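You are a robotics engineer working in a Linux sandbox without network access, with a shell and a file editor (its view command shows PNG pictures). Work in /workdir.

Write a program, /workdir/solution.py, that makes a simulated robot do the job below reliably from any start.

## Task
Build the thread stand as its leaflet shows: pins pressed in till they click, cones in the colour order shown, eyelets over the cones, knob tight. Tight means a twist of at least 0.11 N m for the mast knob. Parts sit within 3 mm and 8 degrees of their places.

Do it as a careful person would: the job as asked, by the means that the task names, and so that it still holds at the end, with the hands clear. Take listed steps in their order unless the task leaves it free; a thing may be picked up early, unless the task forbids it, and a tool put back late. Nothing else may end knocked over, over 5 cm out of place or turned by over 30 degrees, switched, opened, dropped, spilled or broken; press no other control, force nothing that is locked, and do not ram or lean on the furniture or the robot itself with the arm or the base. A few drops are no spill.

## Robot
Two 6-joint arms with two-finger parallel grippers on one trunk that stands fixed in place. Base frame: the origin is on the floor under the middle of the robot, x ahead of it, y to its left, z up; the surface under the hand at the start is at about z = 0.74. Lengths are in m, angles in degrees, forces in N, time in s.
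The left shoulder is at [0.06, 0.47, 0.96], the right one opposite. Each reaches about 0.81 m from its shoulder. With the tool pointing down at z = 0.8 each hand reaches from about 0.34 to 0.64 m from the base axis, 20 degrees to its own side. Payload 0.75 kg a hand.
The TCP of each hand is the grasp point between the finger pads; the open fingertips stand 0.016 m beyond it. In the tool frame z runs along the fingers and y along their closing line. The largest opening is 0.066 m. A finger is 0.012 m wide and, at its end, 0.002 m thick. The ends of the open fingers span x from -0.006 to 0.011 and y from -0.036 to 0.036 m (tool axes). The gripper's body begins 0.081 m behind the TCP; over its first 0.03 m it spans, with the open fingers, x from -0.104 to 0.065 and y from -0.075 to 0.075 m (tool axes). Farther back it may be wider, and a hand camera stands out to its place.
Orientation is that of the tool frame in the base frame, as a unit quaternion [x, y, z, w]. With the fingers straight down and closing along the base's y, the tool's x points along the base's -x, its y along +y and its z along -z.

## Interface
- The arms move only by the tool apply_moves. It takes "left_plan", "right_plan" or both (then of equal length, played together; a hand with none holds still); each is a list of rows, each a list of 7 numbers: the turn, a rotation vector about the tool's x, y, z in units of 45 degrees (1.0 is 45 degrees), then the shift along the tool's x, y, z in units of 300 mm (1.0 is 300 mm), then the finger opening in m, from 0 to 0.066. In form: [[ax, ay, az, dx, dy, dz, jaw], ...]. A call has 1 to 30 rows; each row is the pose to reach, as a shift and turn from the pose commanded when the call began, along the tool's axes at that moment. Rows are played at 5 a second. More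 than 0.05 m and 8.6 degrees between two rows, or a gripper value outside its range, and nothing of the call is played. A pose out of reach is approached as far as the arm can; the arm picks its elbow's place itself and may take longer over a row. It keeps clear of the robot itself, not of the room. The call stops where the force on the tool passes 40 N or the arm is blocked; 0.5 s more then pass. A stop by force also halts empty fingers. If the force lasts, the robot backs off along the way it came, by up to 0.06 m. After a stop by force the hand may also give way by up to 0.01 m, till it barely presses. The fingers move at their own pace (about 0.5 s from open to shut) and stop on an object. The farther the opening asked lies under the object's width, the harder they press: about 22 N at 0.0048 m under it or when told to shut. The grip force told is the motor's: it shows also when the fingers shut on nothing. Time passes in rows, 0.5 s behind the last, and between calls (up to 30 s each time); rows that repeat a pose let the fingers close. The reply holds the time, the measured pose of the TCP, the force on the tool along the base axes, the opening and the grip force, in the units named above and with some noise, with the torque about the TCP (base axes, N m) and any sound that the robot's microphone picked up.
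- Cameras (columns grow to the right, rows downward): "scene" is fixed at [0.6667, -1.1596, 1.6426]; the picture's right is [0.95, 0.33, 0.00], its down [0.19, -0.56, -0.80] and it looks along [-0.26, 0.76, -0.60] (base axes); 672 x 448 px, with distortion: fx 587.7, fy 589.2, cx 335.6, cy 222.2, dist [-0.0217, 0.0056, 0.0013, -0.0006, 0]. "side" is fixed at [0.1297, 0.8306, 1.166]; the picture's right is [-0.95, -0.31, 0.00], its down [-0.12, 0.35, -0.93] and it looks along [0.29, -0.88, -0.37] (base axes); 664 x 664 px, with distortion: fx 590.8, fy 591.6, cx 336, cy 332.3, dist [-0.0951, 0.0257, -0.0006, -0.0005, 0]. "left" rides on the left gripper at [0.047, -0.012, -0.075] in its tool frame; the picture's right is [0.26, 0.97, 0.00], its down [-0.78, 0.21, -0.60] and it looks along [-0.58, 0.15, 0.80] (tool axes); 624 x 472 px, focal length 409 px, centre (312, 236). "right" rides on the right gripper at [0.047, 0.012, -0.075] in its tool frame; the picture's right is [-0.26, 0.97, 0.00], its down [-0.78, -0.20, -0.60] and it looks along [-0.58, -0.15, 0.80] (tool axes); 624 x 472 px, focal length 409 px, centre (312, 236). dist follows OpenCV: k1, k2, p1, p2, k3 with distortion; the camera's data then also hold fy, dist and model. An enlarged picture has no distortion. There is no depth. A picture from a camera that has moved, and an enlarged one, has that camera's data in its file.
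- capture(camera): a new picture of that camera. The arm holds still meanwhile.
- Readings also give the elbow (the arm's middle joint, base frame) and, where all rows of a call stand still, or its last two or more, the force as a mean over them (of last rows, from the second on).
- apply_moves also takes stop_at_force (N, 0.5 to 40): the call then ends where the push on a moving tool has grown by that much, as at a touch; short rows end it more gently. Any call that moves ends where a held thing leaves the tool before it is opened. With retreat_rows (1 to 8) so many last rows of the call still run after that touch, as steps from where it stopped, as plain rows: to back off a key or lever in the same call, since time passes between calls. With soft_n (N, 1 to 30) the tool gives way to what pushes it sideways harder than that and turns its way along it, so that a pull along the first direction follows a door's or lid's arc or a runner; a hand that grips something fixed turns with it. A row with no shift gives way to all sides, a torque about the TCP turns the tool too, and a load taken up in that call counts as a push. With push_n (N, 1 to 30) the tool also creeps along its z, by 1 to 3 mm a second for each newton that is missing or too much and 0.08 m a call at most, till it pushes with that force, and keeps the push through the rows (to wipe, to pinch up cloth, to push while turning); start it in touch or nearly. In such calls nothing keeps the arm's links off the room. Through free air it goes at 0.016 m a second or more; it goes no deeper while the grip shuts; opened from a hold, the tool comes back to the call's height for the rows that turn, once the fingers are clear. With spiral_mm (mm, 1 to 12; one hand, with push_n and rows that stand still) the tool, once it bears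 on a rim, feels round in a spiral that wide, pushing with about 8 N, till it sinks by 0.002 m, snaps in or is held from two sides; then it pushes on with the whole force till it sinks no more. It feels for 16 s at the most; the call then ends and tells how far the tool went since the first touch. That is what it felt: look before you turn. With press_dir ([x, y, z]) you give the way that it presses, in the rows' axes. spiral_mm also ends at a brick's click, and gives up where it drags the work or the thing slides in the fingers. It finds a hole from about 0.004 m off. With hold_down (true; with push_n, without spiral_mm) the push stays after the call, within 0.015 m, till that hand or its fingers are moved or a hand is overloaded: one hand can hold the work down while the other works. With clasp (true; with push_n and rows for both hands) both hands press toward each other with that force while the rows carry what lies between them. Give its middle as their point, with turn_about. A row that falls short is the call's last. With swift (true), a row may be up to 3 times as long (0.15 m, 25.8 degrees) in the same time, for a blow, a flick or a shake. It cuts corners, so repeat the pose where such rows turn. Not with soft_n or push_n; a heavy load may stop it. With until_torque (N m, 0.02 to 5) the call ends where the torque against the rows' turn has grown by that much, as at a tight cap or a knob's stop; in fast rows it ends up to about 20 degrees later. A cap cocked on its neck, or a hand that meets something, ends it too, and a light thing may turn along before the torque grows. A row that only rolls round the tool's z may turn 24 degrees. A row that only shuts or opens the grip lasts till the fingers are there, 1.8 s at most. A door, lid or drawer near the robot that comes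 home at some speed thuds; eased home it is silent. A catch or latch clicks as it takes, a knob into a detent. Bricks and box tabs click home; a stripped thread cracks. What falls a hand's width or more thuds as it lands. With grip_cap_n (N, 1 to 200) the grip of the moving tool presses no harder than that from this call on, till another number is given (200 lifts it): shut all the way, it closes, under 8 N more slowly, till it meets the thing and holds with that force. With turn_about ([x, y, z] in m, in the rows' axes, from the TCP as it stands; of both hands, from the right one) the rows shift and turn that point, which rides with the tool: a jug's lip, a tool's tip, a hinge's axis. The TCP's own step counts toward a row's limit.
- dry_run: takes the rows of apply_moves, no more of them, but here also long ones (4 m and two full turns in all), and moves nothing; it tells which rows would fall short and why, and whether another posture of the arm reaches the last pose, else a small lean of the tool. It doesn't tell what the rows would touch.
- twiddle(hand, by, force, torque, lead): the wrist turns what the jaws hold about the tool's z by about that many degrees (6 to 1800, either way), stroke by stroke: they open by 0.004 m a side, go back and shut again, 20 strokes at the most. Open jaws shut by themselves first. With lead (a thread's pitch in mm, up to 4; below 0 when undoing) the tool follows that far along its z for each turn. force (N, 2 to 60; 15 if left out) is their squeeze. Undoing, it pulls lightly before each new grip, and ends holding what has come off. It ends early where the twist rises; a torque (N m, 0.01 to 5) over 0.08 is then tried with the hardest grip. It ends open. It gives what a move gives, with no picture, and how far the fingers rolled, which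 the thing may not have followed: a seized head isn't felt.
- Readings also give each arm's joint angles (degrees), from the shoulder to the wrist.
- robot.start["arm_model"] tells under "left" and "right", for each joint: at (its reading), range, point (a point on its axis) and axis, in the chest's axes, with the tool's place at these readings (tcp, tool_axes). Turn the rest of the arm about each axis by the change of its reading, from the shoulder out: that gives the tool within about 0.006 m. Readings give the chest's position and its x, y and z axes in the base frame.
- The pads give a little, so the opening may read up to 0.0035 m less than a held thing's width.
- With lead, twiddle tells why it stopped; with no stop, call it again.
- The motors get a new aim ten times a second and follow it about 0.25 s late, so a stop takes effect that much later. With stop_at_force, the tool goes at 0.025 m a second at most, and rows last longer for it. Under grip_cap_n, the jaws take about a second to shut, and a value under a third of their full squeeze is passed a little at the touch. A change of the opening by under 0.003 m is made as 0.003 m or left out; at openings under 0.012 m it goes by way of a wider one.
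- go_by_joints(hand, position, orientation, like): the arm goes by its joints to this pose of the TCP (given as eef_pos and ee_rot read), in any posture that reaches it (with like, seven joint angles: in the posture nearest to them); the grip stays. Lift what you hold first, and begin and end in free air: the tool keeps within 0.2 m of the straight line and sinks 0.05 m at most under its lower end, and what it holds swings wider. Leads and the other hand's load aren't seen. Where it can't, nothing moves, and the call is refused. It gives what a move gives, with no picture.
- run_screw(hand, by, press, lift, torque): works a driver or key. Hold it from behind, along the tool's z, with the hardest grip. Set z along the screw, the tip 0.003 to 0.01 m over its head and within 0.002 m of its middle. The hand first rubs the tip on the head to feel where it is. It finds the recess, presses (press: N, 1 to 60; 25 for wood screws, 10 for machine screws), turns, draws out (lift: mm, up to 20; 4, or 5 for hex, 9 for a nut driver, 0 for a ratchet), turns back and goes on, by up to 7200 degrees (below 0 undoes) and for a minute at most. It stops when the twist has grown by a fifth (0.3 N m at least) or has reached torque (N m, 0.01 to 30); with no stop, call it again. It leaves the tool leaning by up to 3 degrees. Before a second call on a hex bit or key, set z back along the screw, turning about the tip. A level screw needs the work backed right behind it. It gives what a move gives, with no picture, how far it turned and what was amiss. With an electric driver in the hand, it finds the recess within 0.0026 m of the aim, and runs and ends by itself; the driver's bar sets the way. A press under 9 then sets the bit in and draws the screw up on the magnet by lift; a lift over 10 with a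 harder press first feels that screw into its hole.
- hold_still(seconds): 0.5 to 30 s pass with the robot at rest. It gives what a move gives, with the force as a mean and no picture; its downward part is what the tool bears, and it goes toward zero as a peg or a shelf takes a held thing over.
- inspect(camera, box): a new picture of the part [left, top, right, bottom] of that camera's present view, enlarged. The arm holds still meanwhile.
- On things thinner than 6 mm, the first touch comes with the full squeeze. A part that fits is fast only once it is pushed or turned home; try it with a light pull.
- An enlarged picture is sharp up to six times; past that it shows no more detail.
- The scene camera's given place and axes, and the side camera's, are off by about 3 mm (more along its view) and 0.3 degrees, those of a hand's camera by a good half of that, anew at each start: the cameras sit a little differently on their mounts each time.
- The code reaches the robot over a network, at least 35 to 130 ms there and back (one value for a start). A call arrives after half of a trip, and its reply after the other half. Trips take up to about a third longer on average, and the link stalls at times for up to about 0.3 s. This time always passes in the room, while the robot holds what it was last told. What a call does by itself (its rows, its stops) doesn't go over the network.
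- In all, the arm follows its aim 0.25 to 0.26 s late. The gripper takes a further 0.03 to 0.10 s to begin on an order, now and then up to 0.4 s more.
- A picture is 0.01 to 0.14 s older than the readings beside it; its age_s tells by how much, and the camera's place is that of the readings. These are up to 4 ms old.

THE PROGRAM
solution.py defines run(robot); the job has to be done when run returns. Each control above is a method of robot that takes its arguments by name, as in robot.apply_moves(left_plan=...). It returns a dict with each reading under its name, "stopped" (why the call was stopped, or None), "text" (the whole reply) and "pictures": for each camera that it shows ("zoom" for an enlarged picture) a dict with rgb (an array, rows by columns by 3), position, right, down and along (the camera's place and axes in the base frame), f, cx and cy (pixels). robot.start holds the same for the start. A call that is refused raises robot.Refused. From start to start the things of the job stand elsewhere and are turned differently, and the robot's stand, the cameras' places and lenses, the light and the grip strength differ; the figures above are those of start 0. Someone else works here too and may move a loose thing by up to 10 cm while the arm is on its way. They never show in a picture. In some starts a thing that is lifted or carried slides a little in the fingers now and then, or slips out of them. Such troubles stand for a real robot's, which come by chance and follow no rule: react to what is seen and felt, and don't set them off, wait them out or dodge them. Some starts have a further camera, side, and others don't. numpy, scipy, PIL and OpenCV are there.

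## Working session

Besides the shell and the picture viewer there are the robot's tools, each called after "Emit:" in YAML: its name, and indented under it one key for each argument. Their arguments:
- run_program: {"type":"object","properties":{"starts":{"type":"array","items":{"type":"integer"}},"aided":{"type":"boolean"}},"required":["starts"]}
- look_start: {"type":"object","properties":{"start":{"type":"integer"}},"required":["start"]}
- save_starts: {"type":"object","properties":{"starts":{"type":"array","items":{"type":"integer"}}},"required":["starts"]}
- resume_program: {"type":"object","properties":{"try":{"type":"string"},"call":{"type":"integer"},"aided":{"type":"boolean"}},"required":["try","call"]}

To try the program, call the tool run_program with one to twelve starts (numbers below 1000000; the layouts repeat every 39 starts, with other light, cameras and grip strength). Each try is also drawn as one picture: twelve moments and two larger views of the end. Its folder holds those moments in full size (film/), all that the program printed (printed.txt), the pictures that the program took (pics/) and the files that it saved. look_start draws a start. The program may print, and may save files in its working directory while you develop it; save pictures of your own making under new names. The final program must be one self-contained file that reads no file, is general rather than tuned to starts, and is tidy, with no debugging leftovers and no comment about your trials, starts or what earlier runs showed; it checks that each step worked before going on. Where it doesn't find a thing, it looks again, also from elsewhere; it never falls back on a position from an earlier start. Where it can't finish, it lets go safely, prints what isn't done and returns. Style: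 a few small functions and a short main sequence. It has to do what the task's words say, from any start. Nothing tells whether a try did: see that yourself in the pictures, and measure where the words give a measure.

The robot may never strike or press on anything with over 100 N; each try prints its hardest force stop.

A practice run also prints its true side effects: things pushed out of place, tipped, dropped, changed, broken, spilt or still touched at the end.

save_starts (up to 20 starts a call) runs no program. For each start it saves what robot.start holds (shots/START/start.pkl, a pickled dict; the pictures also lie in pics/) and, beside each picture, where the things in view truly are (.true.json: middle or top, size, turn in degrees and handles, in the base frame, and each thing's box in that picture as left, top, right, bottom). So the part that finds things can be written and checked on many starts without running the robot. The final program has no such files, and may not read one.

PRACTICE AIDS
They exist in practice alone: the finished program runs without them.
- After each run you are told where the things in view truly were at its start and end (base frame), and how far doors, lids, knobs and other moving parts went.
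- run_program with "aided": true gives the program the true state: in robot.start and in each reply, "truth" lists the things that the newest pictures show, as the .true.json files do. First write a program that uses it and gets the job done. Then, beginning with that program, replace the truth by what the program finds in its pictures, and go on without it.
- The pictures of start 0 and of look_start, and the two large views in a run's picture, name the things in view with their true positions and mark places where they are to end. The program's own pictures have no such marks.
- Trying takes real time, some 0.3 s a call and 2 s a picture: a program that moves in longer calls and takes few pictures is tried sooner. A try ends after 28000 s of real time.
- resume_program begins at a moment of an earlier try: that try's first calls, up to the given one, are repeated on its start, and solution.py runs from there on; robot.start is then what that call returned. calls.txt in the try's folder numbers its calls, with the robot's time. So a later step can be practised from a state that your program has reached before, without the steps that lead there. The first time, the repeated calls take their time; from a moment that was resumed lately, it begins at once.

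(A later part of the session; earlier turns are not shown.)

```bash
cd /workdir; cat src/b_shapes.py; cat src/c_vision.py
```

```text
# ------------------------------------------------------------------ shapes
# An edge point is a row of five vectors: its place, its direction, the normals of the two faces that
# meet there, and the way in which the colour changes on leaving the thing (zero where any way will do).

ANY, DARK = np.zeros(3), np.ones(3) / 3
COOL = np.array([1, -.5, -.5])


def edge_rows(*columns):
    return np.stack(np.broadcast_arrays(*columns), -2).reshape(-1, 5, 3)


def around(count, offset=0.):
    angle = (np.arange(count) + offset) * 2 * np.pi / count
    return np.stack([np.cos(angle), np.sin(angle), 0 * angle], -1)


def stroke(a, b, spacing):
    count = int(np.clip(norm(b - a, axis=-1).max() / spacing, 2, 36))
    return a + np.multiply.outer((np.arange(count) + .5) / count, b - a)


def lathe(profile, tint, at=(0, 0, 0), foot=True):
    """Edges and bulk of a round body, from its (radius, height) pairs in mm, bottom up."""
    (r, z), at = np.array(profile).T * MM, np.array(at) * MM
    faces = np.r_[[[0, -1]], unit(np.c_[np.diff(z), -np.diff(r)]), [[0, 1]]]
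    edges = []
    for k in range(not foot, len(r)):
        out = around(int(np.clip(r[k] / (.4 * MM), 14, 56)))
        below, above = (out * a + Z * b for a, b in faces[k:k + 2])
        edges.append(edge_rows(at + out * r[k] + Z * z[k], np.cross(Z, out), below, above, tint))
    for k in range(len(r) - 1):
        a, b = (at + around(60) * r[i] + Z * z[i] for i in (k, k + 1))
        sides = (around(60, half) * faces[k + 1, 0] + Z * faces[k + 1, 1] for half in (-.5, .5))
        edges.append(edge_rows(stroke(a, b, 2.5 * MM), unit(b - a), *sides, tint))
    bulk = [[*(at + Z * (z[k] + z[k + 1]) / 2), 0, 0, (z[k + 1] - z[k]) / 2, max(r[k:k + 2])] for k in range(len(r) - 1)]
    return np.concatenate(edges), bulk, []


def block(low, high, tint, foot=True):
    """Edges and bulk of a box between two corners in mm."""
    middle, half = (np.add(high, low) * MM / 2, np.subtract(high, low) * MM / 2)
    edges = []
    for k, a, b in product(range(3), (-1, 1), (-1, 1)):
        along, first, second = np.roll(np.eye(3), -k, 0) * [[1], [a], [b]]
        if foot or (first + second)[2] >= 0:
            centre = middle + (first + second) * half
            edges.append(edge_rows(stroke(centre - along * half, centre + along * half, 3 * MM), along, first, second, tint))
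    return np.concatenate(edges), [[*middle, *half, 0]], []


def hole(at, size, square=False, tint=DARK):
    """The rim of a hole in a top face; its half width and place are in mm."""
    out = around(4 if square else 16)
    along = np.cross(Z, out)
    rim = stroke(out - along, out + along, .45) if square else out
    probes = (at + np.r_[around(6) * (size + 3.5), [0 * Z]]) * MM if tint is DARK else []
    return edge_rows((at + rim * size) * MM, along, Z + out * 1e-3, 0 * Z, tint), [], probes


class Shape:
    """A part's edges, its bulk as rounded boxes, its dark holes and its colour against the table's."""

    def __init__(self, *pieces, paint=(0, 0, 0)):
        self.edges, self.bulk, self.holes = (np.array([row for piece in pieces for row in piece[k]]) for k in range(3))
        self.span, self.paint = norm(self.edges[:, 0], axis=1).max(), np.array(paint)

    def outline(self, eye):
        """Places, directions, outward directions and tints of the edge points that face an eye."""
        place, along, first, second, tint = self.edges.transpose(1, 0, 2)
        facing = [((eye - place) * face).sum(1) > 0 for face in (first, second)]
        crease = facing[0] & facing[1] & ((first * second).sum(1) < .5)
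        keep = (facing[0] != facing[1]) | crease
        outward = np.where(second.any(1)[:, None], first + second, first * [1, 1, 0])
        return place[keep], along[keep], unit(outward[keep]), (tint * ~crease[:, None])[keep]

    def distance(self, points):
        gap = np.abs(points[..., None, :] - self.bulk[:, :3]) - self.bulk[:, 3:6]
        side = norm(np.maximum(gap[..., :2], 0), axis=-1) + np.minimum(gap[..., :2].max(-1), 0) - self.bulk[:, 6]
        return (np.hypot(np.maximum(side, 0), np.maximum(gap[..., 2], 0))
                + np.minimum(np.maximum(side, gap[..., 2]), 0)).min(-1)

    def hides(self, eye, points):
        """Whether the bulk lies between an eye and each point."""
        half = self.bulk[:, 3:6] + .9 * self.bulk[:, 6:] * (X + Y) - .5 * MM
        rays = (eye - points)[:, None] + 1e-9
        middle, reach = (self.bulk[:, :3] - points[:, None]) / rays, np.abs(half / rays)
        return (np.maximum((middle - reach).max(-1), .01) < np.minimum((middle + reach).min(-1), 1)).any(-1)


def cone(paint):
    return Shape(lathe([(24.8, 4), (27.8, 16), (21.5, 96), (13, 104)], ANY, foot=False),
                 lathe([(11.5, 104), (11.3, 110)], ANY, foot=False), hole((0, 0, 110), 8.8), paint=paint)


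ROW = (129, 43, -43, -129)
HOLES = [np.array([0, y, 22]) for y in ROW]
SOCKET, PEG = np.array([60, 0, 22]), np.array([60, -129, 22])
BASE = Shape(block((-42, -170, 0), (78, 170, 22), COOL, foot=False), hole(SOCKET, 6.1, square=True),
             *(hole(at, 4.1) for at in HOLES), paint=(.04, -.12, -.06))
RACK = Shape(block((-35, -125, 0), (35, 125, 32), -COOL, foot=False), paint=(-.35, .23, .25))
PIN = Shape(lathe([(2.5, 0), (4, 1.5), (4, 101.5), (2.5, 103)], ANY))
PAD = Shape(lathe([(29, 0), (29, 7.2), (28, 8)], DARK), hole((0, 0, 8), 5.5, tint=ANY), paint=(-.95, -.03, -.12))
HOLDER = Shape(lathe([(21, 0), (17.7, 33), (15.4, 37)], COOL), hole((0, 0, 37), 4.5), paint=(-.17, -.63, -.22))
BOBBIN = Shape(lathe([(10.5, 0), (10.5, 9)], ANY), hole((0, 0, 9), 3.1), paint=(-.1, -.02, -.08))
MAST = Shape(block((-6, -6, 0), (6, 6, 199), ANY), block((-4, -4, 199), (4, 4, 211), ANY, foot=False),
             lathe([(3, 211), (3, 222.8), (1.8, 224)], ANY, foot=False))
CONES = {'pink': cone((.06, .28, -.15)), 'red': cone((-.66, 1.11, -.16)), 'purple': cone((-.38, .31, -.66)),
         'cream': cone((.17, .01, .02))}
BAR = Shape(block((-9, -140, 0), (9, 140, 12), -DARK, foot=False), hole((0, 0, 12), 4.2, square=True),
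            *(block((-53, y - 4, 3), (-9, y + 4, 9), -DARK, foot=False) for y in ROW),
            *(lathe([(7, 3), (7, 9)], ANY, (-60, y, 0), foot=False) for y in ROW), paint=(.26, -.02, -.065))
KNOB = Shape(lathe([(12, 0), (12, 12)], DARK), hole((0, 0, 12), 3, tint=ANY), paint=(-1, -.03, -.1))
LEAFLET = Shape((block((0, -210, 0), (.1, 210, 297), ANY)[0], block((0, -210, 0), (90, 210, 297), ANY)[1], []))


# A finger's corners from the tip to the root, and its carriage; y counts from half the opening.
FINGER = np.array([[-1.3, .6, 16], [8.6, .6, 16], [8.6, 2.1, 16], [-1.3, 2.1, 16],
                   [-21.4, 5.7, -41.4], [19.3, 5.7, -41.4], [19.3, 30.2, -41.4], [-21.4, 30.2, -41.4]]) * MM
CARRIAGE = np.array(list(product((-24, 22), (4, 50), (-48, -70)))) * MM


def open_fingers():
    """The edges of the open fingers as their own camera sees them."""
    pieces = []
    for side, (first, second, share) in product((-1, 1), [(0, 1, 1), (0, 4, .6), (2, 6, .4)]):
        corners = (FINGER + Y * OPEN / 2) * [1, side, 1]
        a, b = corners[first], corners[first] + share * (corners[second] - corners[first])
        eye = unit([.047, 0, -.075] - a)
        out = np.cross(eye, unit(b - a))
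        out *= np.sign(out @ (a - corners.mean(0)))
        pieces.append((edge_rows(stroke(a, b, MM), unit(b - a), .1 * out + eye, .1 * out - eye, DARK), [], []))
    return Shape(*pieces)


# ------------------------------------------------------------------ vision

def camera_pose(picture):
    pose = shift(picture['position'])
    pose[:3, :3] = Rotation.from_matrix(np.transpose([picture[k] for k in ('right', 'down', 'along')])).as_matrix()
    return pose


class Thing:
    """A part whose pose is estimated, in the room or in the hand that holds it."""

    def __init__(self, cell, name, shape):
        self.cell, self.belief, self.name, self.shape = cell, cell.belief, name, shape
        self.slots, self.origin, self.holder = cell.belief.add(np.zeros(6)), shift(-Z), None
        cell.things.append(self)

    def suppose(self, pose, sigmas, holder=None):
        """Starts afresh from a pose that may be off by so many mm and degrees along the thing's own axes."""
        self.origin, self.holder = (inv(holder.tool()) @ pose if holder else pose), holder
        self.belief.fade(self.slots, np.repeat([MM, DEG], 3) * sigmas)

    def local(self, x=None):
        return self.origin @ twist((self.belief.x if x is None else x)[self.slots])

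    def pose(self, x=None):
        return self.holder.tool(x) @ self.local(x) if self.holder else self.local(x)

    def point(self, at=(0, 0, 0)):
        return carry(self.pose(), np.array([at]) * MM)[0]


class View:
    """A picture of a hand camera."""

    def __init__(self, arm, picture):
        self.arm, self.rgb = arm, picture['rgb']
        self.image = cv2.GaussianBlur(self.rgb.astype(np.float32), (0, 0), .8)
        self.f, self.centre = picture['f'], np.array([picture['cx'], picture['cy']]) - .5
        self.size = np.array(self.rgb.shape[1::-1])
        self.q = solve(arm.read_root, camera_pose(picture) @ inv(arm.read_mount))
        self.clear = np.ones(self.rgb.shape[:2], np.uint8)
        for side, part in product((-1, 1), (FINGER, CARRIAGE)):
            corners = self.pixels(carry(inv(arm.mount()), (part + Y * arm.gap / 2) * [1, side, 1]))
            cv2.fillConvexPoly(self.clear, cv2.convexHull(np.clip(corners, -2e4, 2e4).astype(np.int32)), 0)
        self.clear = cv2.erode(self.clear, np.ones((3, 3), np.uint8), iterations=int(self.f / 100))

    def camera(self, x=None):
        return self.arm.tool(x, self.q) @ self.arm.mount(x)

    def pixels(self, points):
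        return points[..., :2] / np.maximum(points[..., 2:], 2 * MM) * self.f + self.centre

    def sample(self, image, uv):
        flat = uv.astype(np.float32).reshape(-1, uv.shape[-2], 2)
        values = [cv2.remap(image, flat[k:k + 30000], None, cv2.INTER_LINEAR) for k in range(0, len(flat), 30000)]
        return np.concatenate(values).reshape(uv.shape[:-1] + image.shape[2:])

    def shows(self, points, but=None):
        """Which points, in the camera's frame, are in the picture with nothing known before them."""
        uv, camera = self.pixels(points), self.camera()
        seen = (self.sample(self.clear, uv) > 0) & ((uv > 3) & (uv < self.size - 4)).all(1)
        for thing in self.arm.cell.things:
            if thing is not but and seen.any():
                back = inv(thing.pose()) @ camera
                seen[seen] = ~thing.shape.hides(back[:3, 3], carry(back, points[seen]))
        return seen

    def edges(self, thing, pose):
        """A thing's edge points in view: in its own frame, in pixels, their normals and their tints."""
        place, along, outward, tint = thing.shape.outline(inv(pose)[:3, 3])
        uv, ahead, outside = (self.pixels(carry(pose, place + 1e-4 * step)) for step in (0, along, outward))
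        normal = unit(ahead - uv) @ [[0, 1], [-1, 0]]
        normal *= np.sign(((outside - uv) * normal).sum(1))[:, None]
        seen = self.shows(carry(pose, place), thing)
        return place[seen], uv[seen], normal[seen], tint[seen]


def contrast(change, tint):
    return np.where(tint.any(-1), (change * tint).sum(-1), norm(change, axis=-1) / 3 ** .5)


def rough_fit(view, thing, pose, root):
    """Tries poses over the likely range; returns the best, in standard deviations, and the step in pixels."""
    place, uv, normal, tint = (a[::len(a) // 150 + 1] for a in view.edges(thing, pose))
    moves = slopes(lambda w: view.pixels(carry(pose @ twist(root @ w), place)), np.zeros(6))
    _, spans, ways = np.linalg.svd((moves * normal[..., None]).sum(1), full_matrices=False)
    spans = 3.5 * spans[:4] / np.sqrt(len(uv) / 2)
    step = next(s for s in 1.5 * 1.15 ** np.arange(60) if np.prod(2 * np.round(spans / s) + 1) < 12000)
    trials = np.array(list(product(*(np.arange(-round(s / step), round(s / step) + 1) * step * 3.5 / s for s in spans))))
    trials = trials[norm(trials, axis=1) < 4] @ ways[:4]
    image = cv2.GaussianBlur(view.image, (0, 0), .45 * step)
    at = uv + (moves @ trials.T).transpose(2, 0, 1)
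    strength = contrast(view.sample(image, at + .8 * step * normal) - view.sample(image, at - .8 * step * normal), tint)
    score = (np.tanh(strength / 12) * view.sample(view.clear, at)).mean(1) - .004 * (trials ** 2).sum(1)
    return trials[score.argmax()], step


def nearest_edges(view, uv, normal, tint, reach):
    """For each point, how far along its normal the picture's edge lies, and how sure that is."""
    steps = np.arange(-reach - 1, reach + 2)[:, None]
    profile = sum(view.sample(view.image, (uv + k * normal @ [[0, 1], [-1, 0]])[:, None] + steps * normal[:, None])
                  for k in (-1, 0, 1)) / 3
    strength = contrast((profile[:, 2:] - profile[:, :-2]) / 2, tint[:, None])
    best = np.clip((strength * np.exp(-.7 * (steps[1:-1, 0] / reach) ** 2)).argmax(1), 1, 2 * reach - 1)
    a, b, c = (strength[np.arange(len(uv)), best + k] for k in (-1, 0, 1))
    offset = best - reach + np.clip((a - c) / 2 / np.minimum(a - 2 * b + c, -1e-6), -1, 1)
    return offset, np.clip((b - 1) / 3, 0, 1) * (b >= np.maximum(a, c))


def align(view, thing, pose, spread):
    """Fits a thing to a picture: the change of its pose, its new covariance and the share of edges met."""
    root = np.linalg.cholesky(spread)
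    if len(view.edges(thing, pose)[0]) < 12:
        return None, None, 0
    w, step = rough_fit(view, thing, pose, root)
    slack = np.hypot(.5, .12 * MM * view.f / norm(pose[:3, 3]))
    for reach in np.ceil(np.geomspace(max(2.5 * step, 4 * slack), 4 * slack, 5)).astype(int):
        place, uv, normal, tint = view.edges(thing, pose @ twist(root @ w))
        if len(uv) < 12:
            return None, None, 0
        miss, sure = nearest_edges(view, uv, normal, tint, reach)
        rates = slopes(lambda v: (view.pixels(carry(pose @ twist(root @ v), place)) * normal).sum(1), w)
        for scale in (1, .5, .3):
            weight = sure / (1 + (miss / (scale * reach)) ** 2) ** 2 / slack ** 2 * min(1, 60 / len(uv))
            certainty = rates.T @ (rates * weight[:, None]) + np.eye(6)
            change = np.linalg.solve(certainty, rates.T @ (weight * miss) - w)
            w, miss = w + change, miss - rates @ change
    met = sure * (np.abs(miss) < 3 * slack)
    TRACE(view, uv + normal * (rates @ change)[:, None], met, w)  # dev
    return root @ w, root @ inv(certainty) @ root.T, met.mean() * (norm(w) < 6)


def measure(view, thing, least=.45):
    """Corrects the belief by how a thing shows in a picture; gives the share of its edges met, if enough."""
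    slots = np.unique(np.r_[view.arm.slots, thing.slots, thing.holder.slots if thing.holder else []]).astype(int)
    pose, jacobian, spread = thing.belief.predict(lambda x: inv(view.camera(x)) @ thing.pose(x), slots)
    change, after, share = align(view, thing, pose, spread)
    NOTE(thing, share, change, after, least)  # dev
    if share >= least:
        thing.belief.correct(jacobian, spread, change, after)
    return share * (share >= least)


def calibrate_mount(arm, views):
    """Finds how a camera sits on its hand from where it shows the open fingers."""
    view, fingers = copy(views[0]), SimpleNamespace(shape=open_fingers())
    view.image, view.shows = np.max([v.image for v in views], 0), lambda points, _: points[:, 2] > 0
    view.clear = np.ones_like(view.clear)
    pose, jacobian, spread = arm.belief.predict(lambda x: inv(arm.mount(x)), arm.mount_slots)
    change, after, share = align(view, fingers, pose, spread)
    fingers.name = 'fingers'; NOTE(fingers, share, change, after, .6)  # dev
    if share > .6:
        arm.belief.correct(jacobian, spread, change, after + np.diag(np.repeat([.4 * MM, .1 * DEG], 3) ** 2))


TONES = np.array([[1, 3, 0], [1, -3, 3], [1, 0, -3]], np.float32) / 3


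def probes(shape, rest, random):
    """Points inside a resting thing, on the table around it and in its holes."""
    cloud = random.uniform(-1, 1, (60000, 3)) * (shape.span + .02)
    inside = carry(rest, cloud[shape.distance(cloud) < -2 * MM])
    cloud *= X + Y
    gap = np.min([shape.distance(carry(inv(rest), cloud + Z * z)) for z in (4 * MM, 20 * MM)], 0)
    holes = carry(rest, shape.holes) if len(shape.holes) == 7 and rest[2, 2] > .9 else np.zeros((0, 3))
    return np.r_[inside[:24], cloud[np.argsort(np.abs(gap - 5 * MM - .1 * shape.span))[:21]], holes]


def likeness(view, tones, shape, points, spots):
    """How well a picture bears out that a thing rests at each spot (x, y, turn)."""
    poses = inv(view.camera()) @ shift(spots * (X + Y) + TABLE * Z) @ spin(2, spots[:, 2])
    uv = view.pixels(carry(poses.astype(np.float32), points.astype(np.float32)))
    seen, found = view.sample(view.clear, uv), view.sample(tones, uv)
    found -= np.median(found[:, 24:45], axis=1, keepdims=True)
    body = np.exp(-(((found[:, :24] - shape.paint) / ([.35, .08, .08] + .25 * np.abs(shape.paint))) ** 2).sum(-1))
    ring = np.exp(-((found[:, 24:45] / [.35, .07, .07]) ** 2).sum(-1))
    holes = np.clip(2 * (found[:, 45:-1, 0].min(1) - found[:, -1, 0]), .05, 1) if len(points) > 45 else 1
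    return (body * seen[:, :24]).mean(1) * (ring * seen[:, 24:45]).mean(1) * holes


def sightings(cell, views, shape, rest, middle, reach):
    """Poses, likeliest first, at which a thing of this shape may rest within reach of a point of the table."""
    points, best = probes(shape, rest, cell.random), []
    for view in views:
        tones, camera = np.log(view.image + 6) @ TONES, view.camera()
        rays = np.c_[(np.argwhere(view.clear[::3, ::3])[:, ::-1] * 3 - view.centre) / view.f] @ camera[:3, :2].T + camera[:3, 2]
        spots = camera[:3, 3] + rays * (TABLE + points[-1, 2] - camera[2, 3]) / np.minimum(rays[:, 2:], -.01)
        spots[:, 2] = cell.random.uniform(-np.pi, np.pi, len(spots))
        spots = spots[(np.abs(spots[:, :2] - middle[:2]) < reach).all(1)]
        if len(spots):
            spots = spots[np.argsort(-likeness(view, tones, shape, points, spots))[:150]]
            for size in np.geomspace(.15 * shape.span, MM, 8):
                steps = cell.random.normal(0, size, (12, len(spots), 3)) * [1, 1, 1 / shape.span]
                trials = spots + steps * (np.arange(12) > 0)[:, None, None]
                scores = likeness(view, tones, shape, points, trials.reshape(-1, 3)).reshape(12, -1)
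                spots = trials[scores.argmax(0), np.arange(len(spots))]
            best += [row for row in np.c_[scores.max(0), spots] if row[0] > .06]
    kept = []
    for row in sorted(best, key=lambda row: -row[0]):
        if all(norm(row[1:3] - other[1:3]) > .02 for other in kept):
            kept.append(row)
    SIGHT(kept)  # dev
    return [shift([x, y, TABLE]) @ spin(2, turn) @ rest for _, x, y, turn in kept]
```

```bash
cd /workdir; cat src/d_arm.py src/e_plan.py src/f_cell.py src/dev.py
```

```text
# -------------------------------------------------------------------- arms

STIFFNESS = np.array([43, 380, 380, 76, 100, 10.4])
FRICTION = np.array([.26, .2, .48, .14, .13, .35]) * DEG
DRIFT = np.full(6, .04 * DEG)


def fill(low, high, radius):
    """Balls (x, y, z, radius) that fill a box given in mm."""
    rows = [np.linspace(a + radius, b - radius, int(np.ceil((b - a - 2 * radius) / (1.5 * radius))) + 1)
            for a, b in zip(low, high)]
    return np.array([[*p, radius] for p in product(*rows)]) * MM


FINGER_BALLS = np.r_[np.array([[3.7 - .08 * d + x * (3 + .15 * d), 1.3 + .29 * d, 16 - d, 1.6 + .2 * d] for x in (-1, 0, 1)
                               for d in (1.5, 5, 10, 16, 24, 34, 46, 58)]) * MM, fill((-26, 2, -74), (24, 48, -48), 13)]
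HAND_BALLS = np.r_[fill((-30, -77, -96), (30, 77, -68), 14), fill((-38, -36, -235), (34, 36, -90), 36),
                   fill((-116, -27, -131), (-36, 27, -85), 16), fill((40, -24, -92), (66, 24, -68), 11)]


class Arm:
    """One arm. Its joint angles are the true ones as far as they are known, unless called readings."""

    def __init__(self, cell, side):
        robot, belief = cell.robot, cell.belief
        self.cell, self.robot, self.belief, self.side = cell, robot, belief, side
        self.shoulder, self.read_root = SHOULDERS[side], shift(SHOULDERS[side])
        self.signs = np.array([1, 1, 1, 1, 1, 1] if side == 'right' else [-1, 1, 1, -1, 1, -1])
        self.offset_slots, self.drift_slots = belief.add(np.full(6, 1.5 * DEG)), belief.add(DRIFT)
        self.flex_slots = belief.add(np.array([0, .05, .15, .2, .3, .2]) * DEG)
        self.mount_slots = belief.add(np.repeat([2 * MM, .2 * DEG], 3))
        self.root_slots = belief.add(np.repeat([4.5 * MM, .25 * DEG], 3))
        self.slots = np.arange(self.offset_slots[0], self.root_slots[-1] + 1)
        self.jaw, self.load, self.held = OPEN, 0., None
        self.take(robot.start)
        self.read_mount = inv(self.read_pose) @ camera_pose(robot.start['pictures'][side])
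        self.aim, self.doubt = self.reading - self.sag(self.reading), np.full(6, 30.)

    def take(self, reply):
        self.reply, self.gap = reply, reply[self.side + '_finger_gap']
        self.read_pose = shift(reply[self.side + '_eef_pos'])
        self.read_pose[:3, :3] = Rotation.from_quat(reply[self.side + '_ee_rot']).as_matrix()
        q = np.delete(reply[self.side + '_joint angles'], 2) * DEG * self.signs
        poses = chain(self.read_root, q)
        self.reading = q + np.linalg.pinv(levers(poses, poses[-1][:3, 3])) @ (self.read_pose - poses[-1])[:3, 3]
        self.force = np.array(reply.get(self.side + '_mean force', reply[self.side + '_contact_force']))

    def error(self, q, x=None):
        x = self.belief.x if x is None else x
        return x[self.offset_slots] + x[self.drift_slots] + x[self.flex_slots] * weight_torques(q, self.load)

    def joints(self, x=None, reading=None):
        reading = self.reading if reading is None else reading
        return reading + self.error(reading, x)

    def root(self, x=None):
        return self.read_root @ twist((self.belief.x if x is None else x)[self.root_slots])

    def mount(self, x=None):
        return self.read_mount @ twist((self.belief.x if x is None else x)[self.mount_slots])

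    def tool(self, x=None, reading=None):
        return chain(self.root(x), self.joints(x, reading))[-1]

    def sag(self, q):
        return weight_torques(q, self.load) / STIFFNESS

    def friction(self, q):
        return FRICTION + np.abs(self.sag(q)) * [0, .43, 0, 0, 0, 0]

    def send(self, aims, **options):
        """Plays the motors' aims as rows; tells whether nothing stopped them."""
        for first in range(0, len(aims), 30):
            part = aims[first:first + 30]
            steps = untwist(inv(chain(self.read_root, self.aim)[-1]) @ chain(self.read_root, part)[-1])
            rows = np.c_[steps[:, 3:] / (45 * DEG), steps[:, :3] / .3, np.full(len(part), self.jaw)]
            before, self.aim = self.reading, part[-1].copy()
            self.take(self.robot.apply_moves(**{self.side + '_plan': rows.tolist()}, **options))
            self.belief.fade(self.drift_slots, DRIFT, np.exp(-norm(self.reading - before) / .4))
            self.doubt += .15 + 8 * norm(self.reading - before)
            if self.reply['stopped'] or 'push_n' in options:
                self.aim, self.doubt = self.reading.copy(), np.full(6, 30.)
            if self.reply['stopped']:
                return False
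        return True

    def follow(self, *legs, push=0 * Z, free=True, **options):
        """Moves along legs of (joint angles, pace), making up for sag and friction, pushing with a force."""
        aims, start = [self.aim], self.reading
        for path, pace in legs:
            wanted = np.vstack([start, path - self.error(path - self.error(path))])
            wanted = in_rows(wanted, pace)
            ways = np.tanh(np.diff(wanted, axis=0) / (.015 * DEG))
            aims += [*(wanted[1:] - self.sag(wanted[1:]) + ways * self.friction(wanted[1:]))]
            aims, start = aims + aims[-1:] * (pace > .1), wanted[-1]
        poses = chain(self.read_root, start)
        aims = np.array(aims) + np.outer(np.arange(len(aims)) > 0, push @ levers(poses, poses[-1][:3, 3]) / STIFFNESS)
        arrived = self.send(in_rows(aims, 1.15, thin=False)[1:], **options)
        LAG(self, wanted, ways, arrived and free)  # dev
        if arrived and free:
            self.learn(ways[-1], pace < .1)
        return arrived

    def learn(self, ways, slow):
        """Corrects where the motors are thought to aim by where the joints came to rest."""
        lag, friction = self.reading - self.sag(self.reading) - self.aim, self.friction(self.reading)
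        dragged = (np.abs(ways) > .9) & slow
        surprise = np.where(dragged, lag + ways * friction, lag - np.clip(lag, -1.3 * friction, 1.3 * friction))
        gain = self.doubt / (self.doubt + 1)
        self.aim, self.doubt = self.aim + gain * surprise, np.where(dragged, gain, self.doubt)

    def line(self, goal, start=None):
        """Joint angles along the straight way to a tool pose."""
        start = self.tool() if start is None else start
        step = untwist(inv(start) @ goal)
        count = int(max(norm(step[:3]) / .01, norm(step[3:]) / (3 * DEG))) + 1
        return solve(self.root(), np.array([start @ twist(step * (k + 1) / count) for k in range(count)]))

    def slide(self, goal, pace=.6, **options):
        return self.follow((self.line(goal), pace), **options)

    def settle(self, goal, within=MM, at=0 * Z, tries=4, legs=()):
        """Eases down to a pose, all joints on the move, until a point of the tool is near enough to its place."""
        q, above = solve(self.root(), np.array([goal, shift(5 * MM * Z) @ goal]))
        run_up = above - np.where(q - above > -.02 * DEG, .35, -.35) * DEG
        for _ in range(tries):
            self.follow(*legs, (run_up, .6), (np.linspace(run_up, q, 2)[1:], .075))
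            miss, legs = carry(goal - self.tool(), at[None])[0], ()
            SHOW(self, 'settle', goal)  # dev
            if norm(miss * [1, 1, .5]) < within:
                return True
        return False

    def grip(self, opening, **options):
        self.jaw = float(np.clip(opening, 0, OPEN))
        self.send(np.array([self.aim]), **options)

    def snap(self, box=None):
        if box is None:
            return View(self, self.robot.capture(camera=self.side)['pictures'][self.side])
        return View(self, self.robot.inspect(camera=self.side, box=[float(v) for v in box])['pictures']['zoom'])


def in_rows(path, pace, thin=True):
    """Spreads a path of joint angles into steps that one row may take."""
    tools = chain(np.eye(4), path)[-1]
    steps = untwist(inv(tools[:-1]) @ tools[1:])
    sizes = np.maximum.reduce([norm(steps[:, :3], axis=1) / .04, norm(steps[:, 3:], axis=1) / (7 * DEG),
                               np.abs(np.diff(path, axis=0)).max(1) / (7 * DEG)]) / pace + 1e-9
    marks = np.r_[0, np.cumsum(sizes if thin else np.ceil(sizes))]
    at = np.linspace(0, marks[-1], int(np.ceil(marks[-1])) + 1)
    return np.stack([np.interp(at, marks, column) for column in path.T], -1)


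# ---------------------------------------------------------------- planning

FOREARM_BALLS = np.array([[0, 0, z, .04] for z in np.arange(0, .31, .05)])
ROOM = .025


def balls_of(thing):
    """Balls that fill a held thing, in the tool's frame."""
    balls = np.concatenate([fill((c - h) / MM, (c + h) / MM, np.clip(h.min() / MM, 4, 14)) for c, h in
                            ((row[:3], np.maximum(row[3:6] + row[6] * (X + Y), 4 * MM)) for row in thing.shape.bulk)])
    balls = balls[thing.shape.distance(balls[:, :3]) < -.25 * balls[:, 3]]
    return np.c_[carry(thing.local(), balls[:, :3]), balls[:, 3]]


def body(arm, q, opening, loaded=True):
    """Centres and radii of balls that fill the forearm and hand, with what it holds."""
    fingers = [(FINGER_BALLS + [0, opening / 2, 0, 0]) * [1, side, 1, 1] for side in (-1, 1)]
    hand = np.concatenate([HAND_BALLS, *fingers] + ([balls_of(arm.held)] if arm.held and loaded else []))
    poses = chain(arm.root(), q)
    return (np.concatenate([carry(poses[-1], hand[:, :3]), carry(poses[2], FOREARM_BALLS[:, :3])], -2),
            np.r_[hand[:, 3], FOREARM_BALLS[:, 3]])


def clearance(arm, q, opening=None, skip=(), loaded=True, floor=TABLE):
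    """How far the arm at these joint angles stays from all that is known, up to a limit."""
    centres, radii = body(arm, q, arm.gap if opening is None else opening, loaded)
    radii = np.broadcast_to(radii, centres.shape[:-1])
    gaps = np.minimum(centres[..., 2] - floor - radii, 2 * ROOM)
    for thing in arm.cell.things:
        if thing.holder is not arm and thing not in skip:
            pose = thing.pose()
            near = ((centres - pose[:3, 3]) ** 2).sum(-1) < (thing.shape.span + radii + 2 * ROOM) ** 2
            gaps[near] = np.minimum(gaps[near], thing.shape.distance(carry(inv(pose), centres[near])) - radii[near])
    other = arm.other
    others, sizes = body(other, other.joints(), other.gap, loaded=False)
    near = (np.abs(centres - (others.max(0) + others.min(0)) / 2) < np.ptp(others, axis=0) / 2 + .12).all(-1)
    gaps[near] = np.minimum(gaps[near], (cdist(centres[near], others) - sizes).min(1) - radii[near])
    return gaps.min(-1)


def travel(a, b):
    return norm((a - b) * [.55, .55, .4, .2, .25, .15], axis=-1)


def route(arm, goal, skip=()):
    """Joint angles to pass on the way to a goal, so that nothing is touched."""
    ends = np.array([arm.joints(), goal])
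    end_room = clearance(arm, ends, skip=skip)
    blend = np.clip(arm.cell.random.uniform(-.5, 1.5, (160, 1)), 0, 1)
    offsets = arm.cell.random.uniform((-.2, -.1, 0), (.03, .1, .3), (160, 3)) * arm.cell.random.uniform(.15, 1, (160, 1))
    spots = solve(arm.root(), shift(offsets) @ chain(arm.root(), ends[0] + blend * (goal - ends[0]))[-1])
    spots = spots[reachable(spots)]
    nodes = np.r_[ends, spots[clearance(arm, spots, skip=skip) > ROOM]]
    costs, proven = travel(nodes[:, None], nodes) + .05, set()
    for _ in range(150):
        before = dijkstra(costs, indices=0, return_predecessors=True)[1]
        if before[1] < 0:
            break
        path = [1]
        while path[0]:
            path.insert(0, before[path[0]])
        for a, b in zip(path, path[1:]):
            if (a, b) not in proven:
                q = np.linspace(nodes[a], nodes[b], int(costs[a, b] / .012))
                needed = np.minimum((end_room - 3 * MM + .12 * travel(q[:, None], ends)).min(1), ROOM)
                if (clearance(arm, q, skip=skip) < needed).any():
                    costs[a, b] = costs[b, a] = 0
                    break
                proven.add((a, b))
        else:
            return [(np.linspace(nodes[a], nodes[b], 12)[1:], 1.) for a, b in zip(path, path[1:])]
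    raise Trouble(f'no free way for the {arm.side} arm')


def go(arm, tool, skip=()):
    if not arm.follow(*route(arm, solve(arm.root(), tool), skip)):
        raise Trouble(f'the {arm.side} arm was stopped on its way')


# -------------------------------------------------------------------- cell

class Cell:
    """The two arms and all that is known of the things before them."""

    def __init__(self, robot):
        self.robot, self.belief, self.things, self.random = robot, Belief(), [], np.random.default_rng(0)
        self.arms = left, right = Arm(self, 'left'), Arm(self, 'right')
        left.other, right.other = right, left
        self.base, self.rack = Thing(self, 'base', BASE), Thing(self, 'rack', RACK)
        self.leaflet, self.mast = Thing(self, 'leaflet', LEAFLET), Thing(self, 'mast', MAST)
        self.pins, self.pads, self.holders = ([Thing(self, name, shape) for _ in HOLES] for name, shape in
                                              [('pin', PIN), ('felt pad', PAD), ('cone holder', HOLDER)])
        self.cones = [Thing(self, f'{colour} cone', shape) for colour, shape in CONES.items()]
        self.bobbin, self.bar = Thing(self, 'bobbin', BOBBIN), Thing(self, 'guide bar', BAR)
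        self.knob = Thing(self, 'knob', KNOB)

    def vacant(self, points, but=None):
        """How far these points of the table lie from all things that are known."""
        points = points * (X + Y) + (TABLE + 5 * MM) * Z
        return np.min([thing.shape.distance(carry(inv(thing.pose()), points))
                       for thing in self.things if thing is not but], 0)


def adopt(thing, views, poses, sigmas, least=.5):
    """Takes for a thing the pose that the pictures bear out best; tells whether any is good enough."""
    belief, outcomes = thing.belief, [(.15, thing.origin, thing.holder, thing.belief.x, thing.belief.cov)]
    for pose in poses:
        belief.x, belief.cov = outcomes[0][3].copy(), outcomes[0][4].copy()
        thing.suppose(pose, sigmas)
        counts = np.array([len(view.edges(thing, inv(view.camera()) @ pose)[0]) for view in views])
        order = np.argsort(-counts * thing.cell.random.uniform(.6, 1, len(views)))[:(counts > .4 * counts.max()).sum()]
        shares = np.array([measure(views[k], thing, least) for k in order])
        outcomes.append(((np.maximum(shares, .25) - least).sum(), pose, None, belief.x, belief.cov))
    best = max(outcomes, key=lambda outcome: outcome[0])
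    ADOPT(thing, outcomes)  # dev
    _, thing.origin, thing.holder, belief.x, belief.cov = best
    return best is not outcomes[0]


def seek(cell, things, views):
    """Finds like things that stand on the table; gives those that were not found."""
    poses, missing = sightings(cell, views, things[0].shape, np.eye(4), cell.base.point((50, 0, 0)), (.29, .6)), []
    for thing in things:
        poses = [pose for pose in poses[:30] if cell.vacant(pose[None, :3, 3]) > 5 * MM]
        if not adopt(thing, views, poses[:3], (4, 4, .2, .05, .05, 3)):
            missing.append(thing)
    return missing
# development hooks (never part of the final file)
import pickle, os, time
np.set_printoptions(precision=3, suppress=True, linewidth=170)
_st = dict(n=0, last=None, lag=[], save=True, verbose=True)
def TRACE(view, uv, met, w): _st['last'] = (view, uv, met, w)
def NOTE(thing, share, change, after, least):
    last, _st['last'] = _st['last'], None
    if last is None or change is None:
        if _st['verbose']: print('   fit', thing.name, 'not in view')
        return
    view, uv, met, w = last; _st['n'] += 1
    if _st['verbose']: print(f"   fit {_st['n']} {view.arm.side[0]} {thing.name} share {share:.2f} n {len(uv)} w {norm(w):.1f} d {(change[:3]/MM).round(1)} {(change[3:]/DEG).round(1)} sd {(np.sqrt(np.diag(after))/np.repeat([MM,DEG],3)).round(2)}", '' if share >= least else 'FAIL')
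    if _st['save']:
        im = view.rgb[..., ::-1].copy()
        for p, m in zip(uv, met): cv2.circle(im, (int(p[0]*16), int(p[1]*16)), 14, (0, 255, 0) if m > .5 else (0, 0, 255), -1, cv2.LINE_AA, 4)
        cv2.putText(im, f"{_st['n']} {thing.name} {share:.2f}", (4, 465), 0, .7, (0, 255, 255), 2)
        os.makedirs('fits', exist_ok=True); cv2.imwrite(f"fits/{_st['n']:03d}.jpg", im)
def LAG(arm, wanted, ways, ok): pass
def SHOW(arm, tag='', goal=None):
    r = arm.reply; T = arm.tool()
    print(f"{r['time_s']:.1f} {arm.side[0]} {tag} p {(T[:3,3]/MM).round(1)}", '' if goal is None else f"err {((T-goal)[:3,3]/MM).round(1)} {(untwist(T@inv(goal))[3:]/DEG).round(1)}", 'F', arm.force, 'M', r[arm.side+'_moment'], 'gap', arm.gap, r[arm.side+'_finger_force'], r['stopped'] or '', {k: v for k, v in r.items() if not k.startswith(('left', 'right', 'chest')) and k not in ('text', 'pictures', 'truth', 'time_s', 'stopped')} or '')
def TRUTH(reply, name): return [t for t in reply.get('truth', []) if name in t['name']]
def FIXED(robot, cam, P, half):
    pic = robot.start['pictures'][cam] if cam in robot.start.get('pictures', {}) else robot.capture(camera=cam)['pictures'][cam]
    Q = carry(inv(camera_pose(pic)), np.array([P], float))[0]; u, v = Q[:2]/Q[2]*pic['f']+[pic['cx'], pic['cy']]
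    H, W = pic['rgb'].shape[:2]; k = half*pic['f']/Q[2]
    return robot.inspect(camera=cam, box=[float(x) for x in (max(0, u-k*W/H), max(0, v-k), min(W, u+k*W/H), min(H, v+k))])
import builtins
_log = open('log.txt', 'w') if 'runs' in os.getcwd() else None
def print(*a, **k):
    builtins.print(*a, **k, file=_log, flush=True) if _log else builtins.print(*a, **k)
def SIGHT(kept):
    if _st['verbose']: print('   sightings', [np.round(k, 3).tolist() for k in kept[:7]])
def ADOPT(thing, outcomes):
    if _st.get('adopt', True): print('   adopt', thing.name, [(round(float(o[0]), 2), ((o[1] @ twist(o[3][thing.slots]))[:2, 3] / MM).round().astype(int).tolist()) for o in outcomes[1:]])
```

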